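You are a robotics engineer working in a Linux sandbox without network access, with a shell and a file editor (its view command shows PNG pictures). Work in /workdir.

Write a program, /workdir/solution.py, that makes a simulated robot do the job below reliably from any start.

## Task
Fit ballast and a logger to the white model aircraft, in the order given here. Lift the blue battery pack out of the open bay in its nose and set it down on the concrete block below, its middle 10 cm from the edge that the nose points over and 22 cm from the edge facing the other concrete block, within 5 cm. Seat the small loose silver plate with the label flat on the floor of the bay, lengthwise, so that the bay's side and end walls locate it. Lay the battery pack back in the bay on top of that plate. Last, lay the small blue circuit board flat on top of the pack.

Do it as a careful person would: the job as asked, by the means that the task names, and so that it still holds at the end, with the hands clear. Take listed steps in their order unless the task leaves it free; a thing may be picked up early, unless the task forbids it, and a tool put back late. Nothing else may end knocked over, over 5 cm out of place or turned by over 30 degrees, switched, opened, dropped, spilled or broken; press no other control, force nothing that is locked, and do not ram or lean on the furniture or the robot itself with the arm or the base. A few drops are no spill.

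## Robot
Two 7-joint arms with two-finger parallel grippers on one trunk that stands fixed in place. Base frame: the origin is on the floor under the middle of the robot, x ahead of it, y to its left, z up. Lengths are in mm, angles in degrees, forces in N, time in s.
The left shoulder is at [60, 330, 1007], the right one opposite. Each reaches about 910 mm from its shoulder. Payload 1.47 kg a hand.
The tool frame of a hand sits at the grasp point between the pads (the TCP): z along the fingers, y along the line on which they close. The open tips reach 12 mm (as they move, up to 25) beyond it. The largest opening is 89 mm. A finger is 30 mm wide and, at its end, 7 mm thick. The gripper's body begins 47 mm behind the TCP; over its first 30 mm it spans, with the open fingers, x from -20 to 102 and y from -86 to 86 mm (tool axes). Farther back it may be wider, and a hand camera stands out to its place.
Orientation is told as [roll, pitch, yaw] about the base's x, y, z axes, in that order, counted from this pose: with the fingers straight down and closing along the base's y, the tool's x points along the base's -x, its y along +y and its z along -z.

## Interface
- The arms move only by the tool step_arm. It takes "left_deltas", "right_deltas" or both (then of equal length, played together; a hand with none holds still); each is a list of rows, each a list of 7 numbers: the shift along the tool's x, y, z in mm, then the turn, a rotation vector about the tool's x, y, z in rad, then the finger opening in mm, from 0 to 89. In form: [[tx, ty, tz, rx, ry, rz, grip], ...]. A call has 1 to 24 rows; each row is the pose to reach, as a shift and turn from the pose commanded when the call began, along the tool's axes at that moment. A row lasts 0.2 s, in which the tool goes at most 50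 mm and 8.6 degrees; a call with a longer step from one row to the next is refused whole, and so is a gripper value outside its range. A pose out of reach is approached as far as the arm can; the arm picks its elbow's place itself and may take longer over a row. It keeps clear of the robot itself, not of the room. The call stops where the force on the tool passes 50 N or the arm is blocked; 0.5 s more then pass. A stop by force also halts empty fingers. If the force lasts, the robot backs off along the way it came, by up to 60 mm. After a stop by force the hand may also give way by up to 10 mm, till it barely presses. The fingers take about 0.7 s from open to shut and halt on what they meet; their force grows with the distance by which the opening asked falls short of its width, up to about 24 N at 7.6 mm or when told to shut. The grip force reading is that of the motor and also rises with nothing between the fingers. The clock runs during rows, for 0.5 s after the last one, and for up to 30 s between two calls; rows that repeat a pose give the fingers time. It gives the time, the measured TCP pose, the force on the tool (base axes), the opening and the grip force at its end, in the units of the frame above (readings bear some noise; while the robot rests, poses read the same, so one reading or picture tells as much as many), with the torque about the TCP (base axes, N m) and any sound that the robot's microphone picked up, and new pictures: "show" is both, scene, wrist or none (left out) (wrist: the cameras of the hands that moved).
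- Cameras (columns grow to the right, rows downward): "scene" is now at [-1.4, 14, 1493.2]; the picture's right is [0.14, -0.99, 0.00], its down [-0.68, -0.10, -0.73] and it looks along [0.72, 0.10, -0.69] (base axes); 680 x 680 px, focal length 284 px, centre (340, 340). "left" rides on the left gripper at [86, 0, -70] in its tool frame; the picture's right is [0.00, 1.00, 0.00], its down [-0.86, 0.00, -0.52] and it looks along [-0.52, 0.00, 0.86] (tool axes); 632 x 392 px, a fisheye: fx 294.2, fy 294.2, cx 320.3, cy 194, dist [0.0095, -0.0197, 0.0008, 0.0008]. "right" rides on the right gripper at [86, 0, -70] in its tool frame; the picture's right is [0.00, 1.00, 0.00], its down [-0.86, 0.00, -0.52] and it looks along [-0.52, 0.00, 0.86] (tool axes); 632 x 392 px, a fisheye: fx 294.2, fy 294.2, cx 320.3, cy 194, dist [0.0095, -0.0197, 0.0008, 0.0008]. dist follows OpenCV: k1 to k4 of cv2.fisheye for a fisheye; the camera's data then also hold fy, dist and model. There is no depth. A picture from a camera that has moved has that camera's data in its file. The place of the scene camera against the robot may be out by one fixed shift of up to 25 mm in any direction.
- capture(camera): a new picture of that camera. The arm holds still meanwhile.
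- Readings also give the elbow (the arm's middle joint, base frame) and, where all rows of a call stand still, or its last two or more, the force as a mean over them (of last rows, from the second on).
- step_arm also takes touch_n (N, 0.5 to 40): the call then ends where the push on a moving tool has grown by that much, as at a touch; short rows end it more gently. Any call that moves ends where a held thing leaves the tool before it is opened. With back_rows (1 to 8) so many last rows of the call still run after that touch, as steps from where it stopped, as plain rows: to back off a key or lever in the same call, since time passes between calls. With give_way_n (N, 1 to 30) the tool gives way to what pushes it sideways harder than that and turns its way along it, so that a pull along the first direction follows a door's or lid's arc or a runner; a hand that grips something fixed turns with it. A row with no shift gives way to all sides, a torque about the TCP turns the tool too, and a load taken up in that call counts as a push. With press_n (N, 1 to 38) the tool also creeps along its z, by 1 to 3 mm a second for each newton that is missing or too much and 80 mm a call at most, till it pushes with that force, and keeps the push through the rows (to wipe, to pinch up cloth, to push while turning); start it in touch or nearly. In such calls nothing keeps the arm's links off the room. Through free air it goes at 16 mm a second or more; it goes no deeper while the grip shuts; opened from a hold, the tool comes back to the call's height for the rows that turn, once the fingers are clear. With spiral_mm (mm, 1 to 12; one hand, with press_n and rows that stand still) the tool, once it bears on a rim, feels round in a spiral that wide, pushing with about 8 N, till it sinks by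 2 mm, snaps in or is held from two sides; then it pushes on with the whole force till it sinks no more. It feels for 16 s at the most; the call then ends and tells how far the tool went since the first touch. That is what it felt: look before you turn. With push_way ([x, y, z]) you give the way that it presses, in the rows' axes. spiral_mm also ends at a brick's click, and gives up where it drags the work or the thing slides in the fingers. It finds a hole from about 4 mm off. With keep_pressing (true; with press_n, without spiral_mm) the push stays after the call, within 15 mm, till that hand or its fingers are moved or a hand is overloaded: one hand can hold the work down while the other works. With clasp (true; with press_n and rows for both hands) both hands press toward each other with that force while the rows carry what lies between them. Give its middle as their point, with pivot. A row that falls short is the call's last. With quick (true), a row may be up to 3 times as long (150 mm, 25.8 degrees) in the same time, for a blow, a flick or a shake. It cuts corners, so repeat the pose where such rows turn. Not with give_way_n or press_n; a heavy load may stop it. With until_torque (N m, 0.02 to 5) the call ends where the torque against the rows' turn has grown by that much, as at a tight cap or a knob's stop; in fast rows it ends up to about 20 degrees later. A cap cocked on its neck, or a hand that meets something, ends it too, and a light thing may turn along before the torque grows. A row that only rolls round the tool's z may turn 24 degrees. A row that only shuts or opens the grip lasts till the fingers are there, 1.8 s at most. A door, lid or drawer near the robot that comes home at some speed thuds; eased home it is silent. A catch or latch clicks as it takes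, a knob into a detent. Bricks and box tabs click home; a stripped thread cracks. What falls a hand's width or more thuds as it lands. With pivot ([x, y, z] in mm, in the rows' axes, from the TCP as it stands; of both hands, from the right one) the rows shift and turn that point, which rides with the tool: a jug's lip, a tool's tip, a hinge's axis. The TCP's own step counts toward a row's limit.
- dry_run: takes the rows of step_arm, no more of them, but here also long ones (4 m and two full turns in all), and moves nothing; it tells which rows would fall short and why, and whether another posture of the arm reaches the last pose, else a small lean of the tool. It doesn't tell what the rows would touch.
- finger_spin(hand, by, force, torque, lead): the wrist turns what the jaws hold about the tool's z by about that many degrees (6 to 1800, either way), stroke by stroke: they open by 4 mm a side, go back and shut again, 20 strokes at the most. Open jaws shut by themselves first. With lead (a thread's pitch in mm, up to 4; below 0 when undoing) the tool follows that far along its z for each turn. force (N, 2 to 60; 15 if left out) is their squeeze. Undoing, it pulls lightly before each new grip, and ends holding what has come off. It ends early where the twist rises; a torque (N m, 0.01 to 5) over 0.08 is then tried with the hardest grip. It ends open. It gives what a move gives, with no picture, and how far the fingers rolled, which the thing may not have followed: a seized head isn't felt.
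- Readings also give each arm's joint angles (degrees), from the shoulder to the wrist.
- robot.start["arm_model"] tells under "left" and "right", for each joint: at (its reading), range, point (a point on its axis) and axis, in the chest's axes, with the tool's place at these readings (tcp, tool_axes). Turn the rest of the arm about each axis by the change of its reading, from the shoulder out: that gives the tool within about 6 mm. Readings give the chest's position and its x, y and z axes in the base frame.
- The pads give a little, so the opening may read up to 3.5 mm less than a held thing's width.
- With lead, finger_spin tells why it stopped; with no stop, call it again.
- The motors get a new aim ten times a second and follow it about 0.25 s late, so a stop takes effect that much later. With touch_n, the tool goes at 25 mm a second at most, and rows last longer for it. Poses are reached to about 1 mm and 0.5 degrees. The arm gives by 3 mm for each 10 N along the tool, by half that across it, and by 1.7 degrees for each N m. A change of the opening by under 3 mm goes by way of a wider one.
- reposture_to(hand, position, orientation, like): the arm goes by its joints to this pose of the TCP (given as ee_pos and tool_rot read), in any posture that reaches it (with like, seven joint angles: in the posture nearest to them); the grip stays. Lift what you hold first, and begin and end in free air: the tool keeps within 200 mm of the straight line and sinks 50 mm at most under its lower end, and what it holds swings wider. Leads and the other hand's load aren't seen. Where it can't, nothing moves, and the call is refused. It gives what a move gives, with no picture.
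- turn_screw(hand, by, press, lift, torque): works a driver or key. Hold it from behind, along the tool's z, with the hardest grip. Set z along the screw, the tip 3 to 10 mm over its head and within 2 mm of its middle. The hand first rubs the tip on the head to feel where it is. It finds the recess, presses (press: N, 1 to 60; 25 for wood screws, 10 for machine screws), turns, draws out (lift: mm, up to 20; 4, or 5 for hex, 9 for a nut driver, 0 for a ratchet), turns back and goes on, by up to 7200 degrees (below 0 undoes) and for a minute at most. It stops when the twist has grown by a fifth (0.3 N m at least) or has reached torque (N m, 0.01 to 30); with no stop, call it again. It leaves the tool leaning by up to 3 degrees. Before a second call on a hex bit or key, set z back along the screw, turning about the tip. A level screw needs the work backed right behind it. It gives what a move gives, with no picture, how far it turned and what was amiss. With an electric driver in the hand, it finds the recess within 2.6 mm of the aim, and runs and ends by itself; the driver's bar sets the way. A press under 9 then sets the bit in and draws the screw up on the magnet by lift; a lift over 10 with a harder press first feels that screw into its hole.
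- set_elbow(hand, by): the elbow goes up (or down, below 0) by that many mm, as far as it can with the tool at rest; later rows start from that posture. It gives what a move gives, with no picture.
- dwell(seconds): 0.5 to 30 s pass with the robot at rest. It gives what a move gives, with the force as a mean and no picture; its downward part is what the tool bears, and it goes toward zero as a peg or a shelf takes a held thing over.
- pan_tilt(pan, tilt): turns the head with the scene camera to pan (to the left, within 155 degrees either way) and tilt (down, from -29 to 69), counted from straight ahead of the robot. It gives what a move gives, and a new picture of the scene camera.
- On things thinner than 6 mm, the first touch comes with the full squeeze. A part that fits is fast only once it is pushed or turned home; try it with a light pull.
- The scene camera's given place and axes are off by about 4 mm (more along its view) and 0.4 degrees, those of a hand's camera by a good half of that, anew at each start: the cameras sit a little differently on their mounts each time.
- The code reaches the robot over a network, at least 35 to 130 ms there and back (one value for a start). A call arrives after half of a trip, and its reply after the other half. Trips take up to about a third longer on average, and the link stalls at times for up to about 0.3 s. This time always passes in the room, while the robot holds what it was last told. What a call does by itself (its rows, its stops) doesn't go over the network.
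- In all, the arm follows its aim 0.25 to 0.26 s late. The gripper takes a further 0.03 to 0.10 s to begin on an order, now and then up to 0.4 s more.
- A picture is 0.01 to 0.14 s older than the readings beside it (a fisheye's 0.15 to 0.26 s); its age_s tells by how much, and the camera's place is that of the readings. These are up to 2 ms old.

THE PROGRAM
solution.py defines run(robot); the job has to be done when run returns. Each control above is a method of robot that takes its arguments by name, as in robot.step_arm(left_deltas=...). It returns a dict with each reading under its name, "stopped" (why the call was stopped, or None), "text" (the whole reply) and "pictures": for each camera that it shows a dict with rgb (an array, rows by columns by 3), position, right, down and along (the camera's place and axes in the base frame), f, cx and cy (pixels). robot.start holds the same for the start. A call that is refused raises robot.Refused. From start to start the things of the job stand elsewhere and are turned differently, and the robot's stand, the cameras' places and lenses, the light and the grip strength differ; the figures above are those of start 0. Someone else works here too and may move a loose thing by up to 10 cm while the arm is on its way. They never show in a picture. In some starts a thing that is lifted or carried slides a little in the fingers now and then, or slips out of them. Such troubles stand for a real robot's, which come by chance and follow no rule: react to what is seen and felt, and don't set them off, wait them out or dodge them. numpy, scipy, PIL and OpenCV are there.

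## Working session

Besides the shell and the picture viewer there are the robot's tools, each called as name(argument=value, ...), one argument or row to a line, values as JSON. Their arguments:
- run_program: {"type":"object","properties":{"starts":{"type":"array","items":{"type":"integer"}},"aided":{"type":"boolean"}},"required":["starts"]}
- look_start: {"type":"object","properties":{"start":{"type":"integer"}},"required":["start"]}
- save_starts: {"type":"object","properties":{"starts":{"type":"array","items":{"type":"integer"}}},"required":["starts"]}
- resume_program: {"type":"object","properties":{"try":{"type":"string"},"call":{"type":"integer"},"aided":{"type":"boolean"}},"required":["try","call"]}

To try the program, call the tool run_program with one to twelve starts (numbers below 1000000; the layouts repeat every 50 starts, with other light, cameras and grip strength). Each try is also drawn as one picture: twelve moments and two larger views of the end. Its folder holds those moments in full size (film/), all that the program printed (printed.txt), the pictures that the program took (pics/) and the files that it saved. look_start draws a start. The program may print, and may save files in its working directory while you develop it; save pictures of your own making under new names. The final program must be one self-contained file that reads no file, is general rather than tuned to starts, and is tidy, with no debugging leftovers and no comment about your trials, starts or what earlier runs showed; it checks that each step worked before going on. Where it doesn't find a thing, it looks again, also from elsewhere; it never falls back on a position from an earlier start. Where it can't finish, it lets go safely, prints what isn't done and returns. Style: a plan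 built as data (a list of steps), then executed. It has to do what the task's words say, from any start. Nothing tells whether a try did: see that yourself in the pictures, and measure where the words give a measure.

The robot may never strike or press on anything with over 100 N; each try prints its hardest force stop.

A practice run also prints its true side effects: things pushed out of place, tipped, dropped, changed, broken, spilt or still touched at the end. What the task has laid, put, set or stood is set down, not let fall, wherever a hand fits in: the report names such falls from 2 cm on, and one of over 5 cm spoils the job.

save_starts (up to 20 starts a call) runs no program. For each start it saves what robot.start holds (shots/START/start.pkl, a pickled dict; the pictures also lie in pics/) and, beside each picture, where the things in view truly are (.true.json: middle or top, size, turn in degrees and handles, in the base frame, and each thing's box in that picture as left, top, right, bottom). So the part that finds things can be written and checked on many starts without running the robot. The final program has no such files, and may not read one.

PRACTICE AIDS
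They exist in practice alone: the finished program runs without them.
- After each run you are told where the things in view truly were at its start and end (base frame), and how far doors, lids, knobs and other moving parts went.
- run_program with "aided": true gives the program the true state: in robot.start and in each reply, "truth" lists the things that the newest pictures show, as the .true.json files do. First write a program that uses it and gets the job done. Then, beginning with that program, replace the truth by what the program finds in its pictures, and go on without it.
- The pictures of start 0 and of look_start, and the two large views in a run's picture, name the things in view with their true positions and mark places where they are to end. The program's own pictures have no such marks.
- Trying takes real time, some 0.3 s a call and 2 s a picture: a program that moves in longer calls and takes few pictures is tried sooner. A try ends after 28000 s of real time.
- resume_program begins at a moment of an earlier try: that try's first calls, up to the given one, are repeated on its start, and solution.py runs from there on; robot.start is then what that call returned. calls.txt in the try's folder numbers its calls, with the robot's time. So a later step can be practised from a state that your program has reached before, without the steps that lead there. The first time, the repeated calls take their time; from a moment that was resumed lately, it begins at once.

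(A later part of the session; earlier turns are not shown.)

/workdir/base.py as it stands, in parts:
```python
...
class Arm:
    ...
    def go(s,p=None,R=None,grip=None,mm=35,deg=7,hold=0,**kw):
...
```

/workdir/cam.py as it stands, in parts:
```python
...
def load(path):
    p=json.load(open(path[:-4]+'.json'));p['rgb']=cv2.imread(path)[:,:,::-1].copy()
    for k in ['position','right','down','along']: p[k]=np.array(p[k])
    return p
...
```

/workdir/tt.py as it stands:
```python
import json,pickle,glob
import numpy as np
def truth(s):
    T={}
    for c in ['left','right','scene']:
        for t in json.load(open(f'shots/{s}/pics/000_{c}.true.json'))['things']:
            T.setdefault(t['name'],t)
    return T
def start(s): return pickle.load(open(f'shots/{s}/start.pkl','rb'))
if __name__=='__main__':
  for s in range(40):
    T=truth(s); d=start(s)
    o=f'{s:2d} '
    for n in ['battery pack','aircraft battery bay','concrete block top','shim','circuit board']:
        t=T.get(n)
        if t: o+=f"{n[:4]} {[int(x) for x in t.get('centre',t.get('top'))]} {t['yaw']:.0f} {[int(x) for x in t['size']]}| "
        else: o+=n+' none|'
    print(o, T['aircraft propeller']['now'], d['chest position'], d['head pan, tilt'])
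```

```bash
cd /workdir; mkdir -p src; cat > src/a_geometry.py <<'E'
"""Fit ballast and a logger to the model aircraft.

The left arm does the work. Its elbow is swung inward, so that the forearm passes under the
nose, and it travels between bay and block through a free shaft beside the fuselage. Every
thing is located by the hand camera right before it is gripped, again in the fingers before
it is set down, and once more after it has been let go.

Lengths are in mm and angles in degrees. Poses are 4 x 4 matrices in the base frame.
A thing's frame lies in the middle of its underside, with x along its length.
"""
from dataclasses import dataclass
from itertools import product

import cv2
import numpy as np
from numpy.linalg import inv, norm
from scipy.ndimage import map_coordinates
from scipy.optimize import least_squares
from scipy.spatial.transform import Rotation


class Setback(Exception):
    """An attempt went wrong; the step may be tried again."""


class GiveUp(Exception):
    """The job cannot go on."""


# ---------------------------------------------------------------- geometry

def pose(x=0, y=0, z=0, roll=0, pitch=0, yaw=0):
    matrix = np.eye(4)
    if roll or pitch or yaw:
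        matrix[:3, :3] = Rotation.from_euler("xyz", [roll, pitch, yaw], degrees=True).as_matrix()
    matrix[:3, 3] = x, y, z
    return matrix


FINGERS_DOWN = pose(pitch=180)


def apply(frame, points):
    return np.asarray(points, float) @ frame[:3, :3].T + frame[:3, 3]


def unit(vectors):
    return vectors / norm(vectors, axis=-1, keepdims=True)


def raised(frame, by):
    return pose(z=by) @ frame


def heading(frame):
    return np.degrees(np.arctan2(frame[1, 0], frame[0, 0]))


def tilt(frame):
    return np.degrees(np.arccos(np.clip(frame[2, 2], -1, 1)))


def wrap(angle, period=360):
    return (angle + period / 2) % period - period / 2


def difference(start, end):
    """Shift and rotation vector from one pose to another, in the axes of the first."""
    step = inv(start) @ end
    return step[:3, 3], Rotation.from_matrix(step[:3, :3]).as_rotvec()


def advance(start, shift, turn):
    step = pose(*shift)
    step[:3, :3] = Rotation.from_rotvec(turn).as_matrix()
    return start @ step


def corners(*spans):
    return np.array(list(product(*spans)), float)


def box_distance(points, half):
    """Distance of points from a box round the origin; zero inside it."""
    return norm(np.maximum(np.abs(points) - half, 0), axis=-1)

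E
cat > src/b_models.py <<'E'

# ---------------------------------------------------------------- what things look like

def edge(start, end, outward, channel, sign, spacing=2.5):
    """Samples of a straight edge. Going outward, the channel rises (1), falls (-1) or either (0)."""
    start, end = np.array(start, float), np.array(end, float)
    count = max(2, int(norm(end - start) / spacing))
    return [(point, unit(end - start), outward, channel, sign)
            for point in np.linspace(start, end, count)]


def outline(x0, x1, y0, y1, z, channel, sign):
    return (edge((x0, y0 + 2, z), (x0, y1 - 2, z), (-1, 0, 0), channel, sign, 1.5)
            + edge((x1, y0 + 2, z), (x1, y1 - 2, z), (1, 0, 0), channel, sign, 1.5)
            + edge((x0 + 2, y0, z), (x1 - 2, y0, z), (0, -1, 0), channel, sign)
            + edge((x0 + 2, y1, z), (x1 - 2, y1, z), (0, 1, 0), channel, sign))


def pattern(half_x, half_y, *patches):
    """A template at 1 px per mm, painted from (x0, x1, y0, y1, value) patches."""
    y, x = np.mgrid[-half_y:half_y + 1, -half_x:half_x + 1]
    image = np.zeros(x.shape, np.float32)
    for x0, x1, y0, y1, value in patches:
        image[(x >= x0) & (x <= x1) & (y >= y0) & (y <= y1)] = value
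    image = cv2.GaussianBlur(image, (0, 0), 1)
    return (image - image.mean()) / image.std()


@dataclass(frozen=True, eq=False)
class Thing:
    name: str
    size: tuple             # length, width, height
    face: float             # height of the face that the camera looks for
    channel: str            # the channel in which that face shows its pattern
    pattern: np.ndarray
    edges: list
    tips: float             # how far above its underside the finger tips take it


PACK = Thing(
    "battery pack", (70, 30, 22), 22.3, "blue",
    pattern(35, 14, (-35, 35, -15, 15, 1), (-24, 30, -10, 10, 0), (-35, -27, -7, 7, -1.2)),
    outline(-24.3, 30.3, -10.8, 10.8, 22.3, "blue", 1),
    tips=8)
PLATE = Thing(
    "plate", (60, 30, 4), 4, "grey",
    pattern(11, 4, (-10, -7, -2, 2, -0.8), (-3, 9, -2, 1, -1)),
    outline(-30, 30, -15, 15, 4, "grey", 0) + outline(-12, 12, -4.9, 4.9, 4, "grey", 0),
    tips=0.3)
BOARD = Thing(
    "circuit board", (60, 40, 9), 1.6, "blue",
    pattern(35, 25, (-30, 30, -20, 20, 1), (-8, 8, -8, 8, 0), (-30, -20, -5, 5, 0),
            (-12, 28, -20, -14, 0), (13, 26, 1, 15, 0.6)),
    edge((-27, 20, 1.6), (27, 20, 1.6), (0, 1, 0), "blue", -1)
    + edge((-28, -20, 1.6), (-19, -20, 1.6), (0, -1, 0), "blue", -1, 1)
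    + edge((30, -9, 1.6), (30, 18, 1.6), (1, 0, 0), "blue", -1)
    + edge((-30, 9, 1.6), (-30, 18, 1.6), (-1, 0, 0), "blue", -1, 1.5)
    + edge((-30, -18, 1.6), (-30, -9, 1.6), (-1, 0, 0), "blue", -1, 1.5),
    tips=0.2)

BAY_SIZE = (77, 35, 8.7)
BAY_RIM = outline(-38.5, 38.5, -17.5, 17.5, BAY_SIZE[2], "grey", 1)

WIDE_OPEN = 89
FINGER_WIDTH = 32
FINGER_THICKNESS = 7.5


def tip_length(opening):
    """How far the tips reach beyond the TCP; the fingers swing on links 55 mm long."""
    return np.sqrt(55 ** 2 - (opening / 2 - 9) ** 2) - 30


def finger_edges(opening):
    """The outline of the wide open fingers as the hand camera sees it, in the tool frame."""
    edges = []
    for side in (1, -1):
        pad = side * opening / 2
        back = pad + side * 7.1
        edges += edge((16, pad + side * 2.8, 10.5), (16, pad + side * 5.6, 10.5), (0, 0, 1), "dark", -1, 0.5)
        edges += edge((10, pad, 11), (-10, pad, 11), (0, 0, 1), "dark", -1, 2)
        edges += edge((-13.6, pad, 6), (-13.6, pad, -20), (-1, 0, 0), "dark", -1, 2)
        edges += edge((16, back, 9), (16, back, 1), (0, side, 0), "dark", -1, 1.3)
    return edges


def hand_boxes(opening):
    """Corners of boxes round the parts of the hand that its camera sees, in the tool frame."""
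    tip, pad = tip_length(opening), opening / 2
    boxes = [corners((-20, 40), (-60, 60), (-60, -45))]
    for side in (1, -1):
        boxes.append(corners((-16, 17), (side * pad, side * (pad + 11)), (tip - 45, tip)))
        boxes.append(corners((-16, 20), (side * (pad + 3), side * (pad + 45)), (-60, tip - 32)))
    return boxes

E
cat > src/c_vision.py <<'E'

# ---------------------------------------------------------------- seeing

CLEAR_EDGE = {"blue": 0.04, "grey": 0.02, "dark": 0.05}     # change per px of a distinct edge
LYING = (5, 5, 4, 0.2, 0.2, 8)      # how far a fit may stray in x, y, z, roll, pitch and yaw
ANYHOW = (6, 6, 15, 6, 6, 8)


class View:
    """A picture of a hand camera. Its channels hold brightness, blueness and what is in plain sight."""

    def __init__(self, picture, camera, hidden=()):
        self.picture, self.camera = picture, camera
        rgb = cv2.GaussianBlur(picture["rgb"].astype(np.float32), (0, 0), 0.7)
        grey = rgb.mean(axis=2)
        lit = (grey > 40) & (grey < 235)
        red, blue = rgb[..., 0], rgb[..., 2]
        red = red * np.median(blue[lit] / (red[lit] + 1))
        rows, columns = np.indices(grey.shape)
        sight = np.hypot(columns - picture["cx"], rows - picture["cy"]) < 0.48 * grey.shape[1]
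        sight = sight.astype(np.float32)
        for box in hidden:
            cv2.fillConvexPoly(sight, cv2.convexHull(self.project(box).astype(np.int32)), 0)
        self.channels = {"grey": grey / 255, "dark": -np.minimum(grey, 170) / 255,
                         "blue": (blue - red) / (blue + red + 20), "sight": sight}

    def project(self, points):
        x, y, z = np.moveaxis(apply(inv(self.camera), points), -1, 0)
        lens = self.picture
        radius = np.hypot(x, y) + 1e-9
        angle = np.arctan2(radius, z)
        scale = angle * np.polyval([*lens["dist"][::-1], 1], np.minimum(angle, 1.5) ** 2) / radius
        return np.stack([lens["cx"] + lens["f"] * scale * x, lens["cy"] + lens["fy"] * scale * y], -1)

    def flat(self, frame, half, step=1):
        """The channels on the x-y plane of a frame: columns run along x and rows along y."""
        y, x = np.mgrid[-half:half + 1, -half:half + 1] * step
        pixels = self.project(apply(frame, np.stack([x, y, 0 * x], -1))).astype(np.float32)
        return {name: cv2.remap(self.channels[name], pixels, None, cv2.INTER_LINEAR)
                for name in ("grey", "blue", "sight")}


def fit_edges(view, edges, guess, freedom, reaches=(3, 1.5, 1)):
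    """Move a model onto the edges in the picture. Returns its pose and the share of edges met."""
    points, tangents, outwards, channels, signs = (np.array(part) for part in zip(*edges))
    eye, focal = view.camera[:3, 3], view.picture["f"]
    change = np.zeros(6)
    for reach in reaches:
        frame = guess @ pose(*change)
        probes = apply(frame, points[:, None] + outwards[:, None] * np.linspace(-reach, reach, 41)[:, None])
        pixels = view.project(probes)
        pitch = norm(pixels[:, 1] - pixels[:, 0], axis=1, keepdims=True)
        slopes = np.zeros(pixels.shape[:2])
        for name in set(channels):
            mine = channels == name
            values = map_coordinates(view.channels[name], pixels[mine].T[::-1], mode="nearest").T
            slopes[mine] = np.gradient(values, axis=1) / pitch[mine] / CLEAR_EDGE[name]
        slopes = np.where(signs[:, None] == 0, np.abs(slopes), slopes * signs[:, None])
        peaks = slopes.argmax(axis=1)
        weights = np.clip(slopes.max(axis=1), 0, 1) * (peaks > 0) * (peaks < 40)
        weights *= map_coordinates(view.channels["sight"], pixels[:, 20].T[::-1], order=0)
        rays = probes[np.arange(len(peaks)), peaks] - eye
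        normals = unit(np.cross(rays, tangents @ frame[:3, :3].T))
        normals *= focal / norm(rays, axis=1, keepdims=True)

        def misses(values):
            return ((apply(guess @ pose(*values), points) - eye) * normals).sum(axis=1)

        def residuals(values):
            miss = misses(values) / 0.5
            return np.r_[weights * np.sign(miss) * np.sqrt(np.log1p(miss ** 2)), values / freedom]

        change = least_squares(residuals, change, x_scale=freedom, max_nfev=25).x
    met = (np.abs(misses(change)) < 1) & (weights > 0.4)
    return guess @ pose(*change), met.mean()


def best_match(maps, score_of, frame, radius, turns, step=1):
    """Turn flat maps about their middle and return the pose and value of the best score."""
    size = len(maps["grey"])
    half = size // 2
    outside = np.hypot(*(np.indices((size, size)) - half)) * step > radius
    best, best_score = frame, -np.inf
    for turn in turns:
        warp = cv2.getRotationMatrix2D((half, half), float(turn), 1)
        scores = score_of({name: cv2.warpAffine(image, warp, (size, size)) for name, image in maps.items()})
        scores[outside] = -1
        _, score, _, (column, row) = cv2.minMaxLoc(scores)
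        if score > best_score:
            best = frame @ pose(yaw=turn) @ pose((column - half) * step, (row - half) * step)
            best_score = score
    return best, best_score


def correlation(image, template, noise):
    size = template.shape[::-1]
    variance = cv2.blur(image * image, size) - cv2.blur(image, size) ** 2
    return cv2.filter2D(image, -1, template / template.size) / np.sqrt(np.abs(variance) + noise ** 2)


def rectangle_score(maps, length, width):
    """How much of a rectangle's outline shows as an edge, whether in brightness or in hue."""
    total = 0
    for axis, across, along in ((1, length, width), (0, width, length)):
        short, long = ((1, 7), (1, along - 3)) if axis else ((7, 1), (along - 3, 1))
        grey, blue = (cv2.blur(np.gradient(maps[name], axis=axis), short) for name in ("grey", "blue"))
        sides = cv2.blur(np.minimum(np.hypot(grey / 0.025, blue / 0.02), 1), long)
        total = total + np.roll(sides, across // 2, axis) + np.roll(sides, -across // 2, axis)
    return total / 4


def likeness(thing, maps):
    """For each place in the maps, how much it looks like the thing: about 1 at best."""
    length, width, _ = thing.size
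    in_sight = cv2.blur(maps["sight"], (length + 1, width + 1))
    if thing.channel == "blue":
        return correlation(maps["blue"], thing.pattern, 0.05) * in_sight
    # Bare metal mirrors the room, so only its label, its outline and its lack of colour count.
    coloured = cv2.blur((np.abs(maps["blue"]) > 0.2).astype(np.float32), (length - 3, width - 3))
    label = correlation(maps["grey"], thing.pattern, 0.015)
    return (0.5 * label + 0.5 * rectangle_score(maps, length, width) - 2 * coloured) * in_sight


def find(view, thing, guess, radius, turns=range(0, 360, 6), freedom=LYING):
    """The pose of a thing within a radius of the guess, or None if it isn't seen there."""
    face = pose(z=thing.face)
    maps = view.flat(guess @ face, int(radius) + 48)
    match, score = best_match(maps, lambda turned: likeness(thing, turned), guess @ face, radius, turns)
    if score < 0.6:
        return None
    found, met = fit_edges(view, thing.edges, match @ inv(face), freedom)
    return found if met > 0.4 else None


def find_pack_from_afar(view):
    """The pack at an unknown height: each blue blob is tried at the distance that its size tells."""
    blue = cv2.morphologyEx((view.channels["blue"] > 0.18).astype(np.uint8), cv2.MORPH_CLOSE, np.ones((5, 5)))
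    lens = view.picture
    for contour in cv2.findContours(blue, cv2.RETR_EXTERNAL, cv2.CHAIN_APPROX_SIMPLE)[0]:
        (column, row), sides, _ = cv2.minAreaRect(contour)
        if max(sides) < 35:
            continue
        x, y = (column - lens["cx"]) / lens["f"], (row - lens["cy"]) / lens["fy"]
        angle = np.hypot(x, y)
        ray = np.array([x * np.sinc(angle / np.pi), y * np.sinc(angle / np.pi), np.cos(angle)])
        for scale in (1, 0.9, 1.1, 0.8):
            place = apply(view.camera, ray * scale * PACK.size[0] * lens["f"] / max(sides))
            found = find(view, PACK, raised(pose(*place), -PACK.face), 20, freedom=(15, 15, 30, 0.2, 0.2, 8))
            if found is not None:
                return found
    return None


def find_block(views, above):
    """The frame of the block's near corner, looked for below a pose that heads like the nose.

    Its x axis points out over the nose's edge and its y axis toward the other block, so the
    top lies where both are negative. Returns None if the pictures don't show it.
    """
    def agreement(drop):
        flats = [view.flat(raised(above, -drop), 45, 3) for view in views]
        details = [(flat["blue"] - cv2.GaussianBlur(flat["blue"], (0, 0), 5))
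                   * cv2.erode(flat["sight"], np.ones((9, 9))) for flat in flats]
        return norm(sum(details)) ** 2 / (sum(norm(detail) ** 2 for detail in details) + 1e-9)

    def corner_score(maps):
        shade = np.log(maps["grey"] + 0.05) - 4 * maps["blue"]
        in_sight = cv2.erode(maps["sight"], np.ones((5, 5))) * (np.abs(maps["blue"]) < 0.15)
        fall_y, fall_x = (np.clip(-slope / 0.05, -1, 1) * in_sight for slope in np.gradient(shade))
        nose_edge = cv2.blur(fall_x, (1, 100), anchor=(0, 99))
        side_edge = cv2.blur(fall_y, (100, 1), anchor=(99, 0))
        return np.minimum(nose_edge, side_edge) / 2 + (nose_edge + side_edge) / 4

    level = raised(above, -max(range(250, 650, 4), key=agreement))
    matches = [best_match(view.flat(level, 175, 3), corner_score, level, 220, range(-40, 41, 2), 3)
               for view in views]
    corner, score = max(matches, key=lambda match: match[1])
    return corner if score > 0.7 else None

E
cat > t7.py <<'E'
exec(''.join(open(f'src/{n}.py').read() for n in ['a_geometry','b_models','c_vision']))
from tt import start,truth
from cam import load
import time
np.set_printoptions(precision=2,suppress=True,linewidth=160)
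def campose(p):
    m=np.eye(4);m[:3]=np.array([p[k] for k in ['right','down','along','position']]).T;m[:3,:3]=Rotation.from_matrix(m[:3,:3]).as_matrix();return m
def show(m): return None if m is None else np.r_[m[:3,3],Rotation.from_matrix(m[:3,:3]).as_euler('xyz',degrees=True)]
if __name__=='__main__':
  d=start(0);M=inv(pose(*d['left_ee_pos'],*d['left_tool_rot'])@FINGERS_DOWN)@campose(d['pictures']['left'])
  L=lambda r,i:load(f'runs/00{r}_start0/pics/{i:03d}_left.png')
  p=L(4,0);p['rgb']=np.mean([L(4,i)['rgb'] for i in (0,4,5)],0)
  F,met=fit_edges(View(p,M),finger_edges(88.7),pose(),(3,3,3,.3,.3,.3),(8,4,2,1));print(show(F),met)
  C=inv(M)@inv(F)@M
  V=lambda r,i:View(L(r,i),campose(L(r,i))@C)
  bay=pose(592.6,74,994,yaw=146)
  for i in (4,5,6,8,11):
    t=time.time();print(i,show(find(V(4,i),PACK,bay,20,freedom=ANYHOW)),show(find_pack_from_afar(V(4,i))),round(time.time()-t,2))
  for i in (24,25,26):
    f,m=fit_edges(V(4,i),BAY_RIM,bay,LYING);print('bay',show(f),m)
  for r,i in ((5,5),(5,6),(5,17),(5,19),(5,30),(5,31),(5,43),(5,44),(5,57),(5,69),(5,82),(5,107),(4,15),(4,14)):
    t=time.time();print(i,show(find(V(r,i),PLATE,pose(500,-50,550),200)),show(find(V(r,i),BOARD,pose(500,-50,550),200)),round(time.time()-t,2))
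  for s in range(40):
    d=start(s);T=truth(s);b=pose(*T['aircraft battery bay']['top'],yaw=146)
    f=find_block([View(d['pictures'][h],campose(d['pictures'][h])) for h in ('left','right')],b@pose(45,180))
    print(s,None if f is None else np.round(np.r_[apply(f,(-100,-220,0))-b[:3,3]-[-13,-46,-444],heading(f)]),end='; ')
E
python3 t7.py
```

```text
[-1.22  1.49  4.76 -0.09  0.13  0.14] 0.9705882352941176
4 [589.05  77.5  982.85  -4.26  -7.83 145.35] [590.59  74.41 980.6    0.    -0.   145.66] 2.92
5 [587.91  76.59 986.89   0.1   -2.21 145.64] [588.94  75.91 986.62   0.02   0.01 145.72] 2.4
6 [592.39  74.4  990.31   4.15  -0.86 146.07] [593.75  75.98 990.33   0.04  -0.01 145.58] 0.74
8 [588.28  76.45 986.67  -0.51  -2.1  145.55] [589.17  75.6  986.53  -0.01   0.   145.58] 2.38
11 [590.38  75.41 990.47  -0.81  -0.   146.39] [585.91  78.99 982.7   -0.04  -0.   146.1 ] 2.02
bay [592.96  73.36 993.4    0.03   0.11 145.68] 1.0
bay [593.53  72.91 993.6    0.05   0.26 145.67] 1.0
bay [592.18  73.21 992.58  -0.12  -0.03 145.73] 1.0
5 [490.34 -46.2  548.81  -0.02  -0.    46.35] [ 512.88 -104.64  548.27    0.01    0.01   38.81] 2.59
6 [491.55 -44.89 550.44  -0.03   0.22  46.52] [ 513.14 -104.55  548.41    0.05    0.01   38.91] 2.37
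17 [490.21 -46.46 545.99  -0.01  -0.01  46.59] [ 512.94 -104.7   547.88    0.01    0.01   38.81] 2.37
19 [490.9  -45.24 550.32   0.01   0.11  46.74] None 2.37
30 [491.38 -46.49 549.5   -0.02   0.1   46.55] [569.03 -73.1  547.32  -0.11   0.01  39.12] 2.54
31 [490.39 -47.15 549.13   0.01   0.02  45.53] [569.26 -73.01 547.58  -0.04   0.02  38.95] 2.45
43 [491.09 -46.09 548.23  -0.02   0.04  45.63] [569.25 -73.03 547.12  -0.03   0.03  38.91] 2.35
44 [491.11 -45.96 548.14   0.     0.03  45.74] [568.38 -73.2  547.24   0.04   0.07  38.87] 2.35
57 None [568.56 -72.33 547.16   0.04   0.04  38.69] 2.27
69 None [567.21 -72.73 547.4    0.01  -0.    38.94] 2.19
82 [492.13 -47.78 550.44  -0.01   0.02  45.96] [567.96 -72.95 549.42  -0.03  -0.07  39.5 ] 2.29
107 [490.64 -46.26 547.92  -0.02   0.    45.99] [569.28 -73.55 548.6   -0.01  -0.05  39.21] 2.31
15 [490.22 -45.93 548.02  -0.06  -0.04  46.17] [ 513.03 -104.59  549.76    0.02    0.02   38.9 ] 2.38
14 [491.61 -47.72 545.5   -0.01   0.    46.33] [ 514.26 -105.86  546.05    0.01   -0.     38.84] 2.49
0 [  3.   7. -14. 134.]; 1 [  3.   2.  -2. 134.]; 2 [  3.   7. -14. 134.]; 3 [ -1.   7.   6. 134.]; 4 [  3.   2. -30. 134.]; 5 [  5.   5. -22. 134.]; 6 [  5.   5. -10. 134.]; 7 [  1.   5.  -6. 134.]; 8 [  1.   5.  -6. 134.]; 9 [  1.   9.   2. 134.]; 10 [ -5.   3.  10. 134.]; 11 [  1.   5.   6. 134.]; 12 [ -1.  -2.  -2. 134.]; 13 [ -3.   5.   6. 134.]; 14 [  5.   5. -10. 134.]; 15 [  3.   2.  -6. 134.]; 16 [ -1.   3. -10. 134.]; 17 [ -3.   5.  -2. 134.]; 18 [  5.   5. -22. 134.]; 19 [ -3.   9.  18. 134.]; 20 [ -1.   3.   2. 134.]; 21 [ -3.   5.   6. 134.]; 22 [  5.   0.   6. 134.]; 23 [ -3.   9.   6. 134.]; 24 [  3.   7.   6. 134.]; 25 [ -3.   5. -10. 134.]; 26 [  1.   0. -22. 134.]; 27 [-41.  44. 194. 134.]; 28 [  3.   7. -22. 134.]; 29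 [  1.   5. -22. 134.]; 30 [  1.   9.   6. 134.]; 31 [  1.   5.  -6. 134.]; 32 [ -3.   9.  14. 134.]; 33 [  1.   5.  18. 134.]; 34 [ -5.   7.   2. 134.]; 35 [  1.   0.   6. 134.]; 36 [  1.   0.  -6. 134.]; 37 [  3.   2.  -6. 134.]; 38 [  5.   0. -14. 134.]; 39 [ -8.   7.  14. 136.]; 
```

```bash
cd /workdir; python3 - <<'E'
s=open('src/c_vision.py').read()
s=s.replace('CLEAR_EDGE = {"blue": 0.04,','CLEAR_EDGE = {"tint": 0.02,')
s=s.replace('''"blue": (blue - red) / (blue + red + 20), "sight": sight}''','''"blue": (blue - red) / (blue + red + 20), "tint": (blue - red) / 255,
                         "sight": sight}''')
i=s.index('def find_block')
s=s[:i]+'''def find_block(views, guess):
    """The frame of the block's near corner, from two views that agree on it, or None.

    The guess heads like the aircraft's nose. The frame's x axis points out over the edge under
    the nose and its y axis toward the other block, so the top lies where both are negative.
    """
    def corner_score(maps):
        shade = np.log(maps["grey"] + 0.05) - 4 * maps["blue"]
        in_sight = cv2.erode(maps["sight"], np.ones((5, 5))) * (np.abs(maps["blue"]) < 0.15)
        fall_y, fall_x = (np.clip(-slope / 0.05, -1, 1) * in_sight for slope in np.gradient(shade))
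        nose_edge = cv2.blur(fall_x, (1, 100), anchor=(0, 99))
        side_edge = cv2.blur(fall_y, (100, 1), anchor=(99, 0))
        return np.minimum(nose_edge, side_edge) / 2 + (nose_edge + side_edge) / 4

    sightings = []
    for view in views:
        corner, score = best_match(view.flat(guess, 190, 3), corner_score, guess, 260, range(-40, 41, 2), 3)
        if score < 0.6:
            continue
        eye = view.camera[:3, 3]
        ray = unit(corner[:3, 3] - eye)
        for other_eye, other_ray in sightings:
            ranges = np.linalg.lstsq(np.c_[ray, -other_ray], other_eye - eye, rcond=None)[0]
            here, there = eye + ranges[0] * ray, other_eye + ranges[1] * other_ray
            if norm(here - there) < 20 and norm(ray - other_ray) > 0.2:
                return pose(*(here + there) / 2, yaw=heading(corner))
        sightings.append((eye, ray))
    return None

'''
open('src/c_vision.py','w').write(s)
s=open('src/b_models.py').read()
s=s.replace('"blue", 1)','"tint", 1)').replace('"blue", -1','"tint", -1')
open('src/b_models.py','w').write(s)
s=open('t7.py').read()
s=s.replace("b@pose(45,180))","b@pose(45,180,-400))").replace("(5,17),(5,19),(5,30),(5,31),(5,43),(5,44),(5,57),(5,69),(5,82),","(5,44),(5,69),(5,82),")
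s=s.replace("  for i in (24,25,26):","""  for i in (4,5,6,8,11):
    o=[]
    for n in ((-1,0,0),(1,0,0),(0,-1,0),(0,1,0)):
        E=[e for e in PACK.edges if e[2]==n];f,m=fit_edges(V(4,i),E,bay,(5,5,.01,.01,.01,.01));o.append(apply(inv(bay)@f,E[0][0])@np.abs(n))
    print(i,np.array(o),np.diff(o)[::2])
  for i in (24,25,26):""")
open('t7.py','w').write(s)
E
python3 t7.py
```

```text
[-1.22  1.49  4.76 -0.09  0.13  0.14] 0.9705882352941176
4 [591.99  72.68 992.88   2.28  -0.79 145.78] [592.8   73.18 993.41   0.02  -0.04 145.74] 2.57
5 [592.67  73.4  993.8    0.32   0.08 145.69] [592.68  73.53 993.73   0.01   0.01 145.67] 2.22
6 [592.14  73.55 993.35   0.49  -0.27 145.68] [592.33  73.71 993.24   0.08  -0.02 145.5 ] 0.69
8 [593.06  73.03 993.79  -0.06   0.28 145.65] [592.84  73.15 993.54  -0.     0.06 145.64] 2.39
11 [593.53  73.06 994.09  -0.1    0.8  146.43] [579.13  85.94 968.41   0.    -0.01 146.46] 1.95
4 [-25.06  29.43 -10.18  11.27] [54.49 21.44]
5 [-24.76  29.7  -10.47  11.09] [54.46 21.56]
6 [-24.12  30.17  -9.79  11.57] [54.29 21.35]
8 [-25.17  29.15 -10.23  11.33] [54.32 21.56]
11 [-24.97  28.86 -10.5   11.12] [53.83 21.62]
bay [592.96  73.36 993.4    0.03   0.11 145.68] 1.0
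bay [593.53  72.91 993.6    0.05   0.26 145.67] 1.0
bay [592.18  73.21 992.58  -0.12  -0.03 145.73] 1.0
5 [490.34 -46.2  548.81  -0.02  -0.    46.35] [ 512.94 -104.34  547.58    0.     -0.     39.02] 2.32
6 [491.55 -44.89 550.44  -0.03   0.22  46.52] [ 513.08 -104.32  549.2     0.03   -0.02   38.83] 2.4
44 [491.11 -45.96 548.14   0.     0.03  45.74] [568.42 -73.04 548.03   0.02   0.01  38.93] 2.35
69 None [567.24 -72.43 548.81   0.02   0.01  38.86] 2.34
82 [492.13 -47.78 550.44  -0.01   0.02  45.96] [567.4  -72.71 548.45  -0.06   0.    38.92] 2.33
107 [490.64 -46.26 547.92  -0.02   0.    45.99] [569.23 -73.44 548.66  -0.    -0.02  39.07] 2.26
15 [490.22 -45.93 548.02  -0.06  -0.04  46.17] [ 513.01 -104.36  548.66   -0.     -0.     39.08] 2.3
14 [491.61 -47.72 545.5   -0.01   0.    46.33] [ 514.37 -105.68  546.1     0.     -0.     39.02] 2.31
0 [  4.   5. -32. 134.]; 1 [  0.   3.   2. 134.]; 2 [ 10.   2. -45. 134.]; 3 [  3.   2. -13. 134.]; 4 [  9.   1. -51. 134.]; 5 [ 10.   6. -62. 136.]; 6 [  3.   5. -29. 134.]; 7 [  5.   1. -29. 134.]; 8 [  4.   2. -22. 134.]; 9 [  3.   5. -26. 134.]; 10 [ -6.   3.  17. 134.]; 11 [  5.   1. -16. 134.]; 12 [  1.  -2.   1. 134.]; 13 [  3.   2. -17. 134.]; 14 [  4.  10. -46. 136.]; 15 [  0.   3.  -3. 134.]; 16 [  0.   1. -26. 134.]; 17 [ -5.   3.   8. 134.]; 18 [ 11.   2. -47. 134.]; 19 [ -0.   7.  -1. 134.]; 20 [  1.   4. -11. 134.]; 21 [  5.  -1. -24. 134.]; 22 [  2.   1.  -6. 134.]; 23 [ -3.   8. -29. 136.]; 24 [  2.   9. -34. 136.]; 25 [  3.   1. -35. 134.]; 26 [ -1.   0. -32. 134.]; 27 [ 13.   3. -65. 134.]; 28 [  6.   2. -42. 134.]; 29 [  8.   2. -41. 134.]; 30 [  1.   4.   2. 134.]; 31 [  6.   1. -31. 134.]; 32 [  1.   5. -15. 134.]; 33 [  1.  -0.  -2. 134.]; 34 [  4.   6. -25. 134.]; 35 [ -1.   2. -11. 134.]; 36 [  5.   3. -28. 134.];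 37 [  2.   0. -33. 134.]; 38 [  0.   2. -24. 134.]; 39 [ -4.   8.   2. 136.]; 
```

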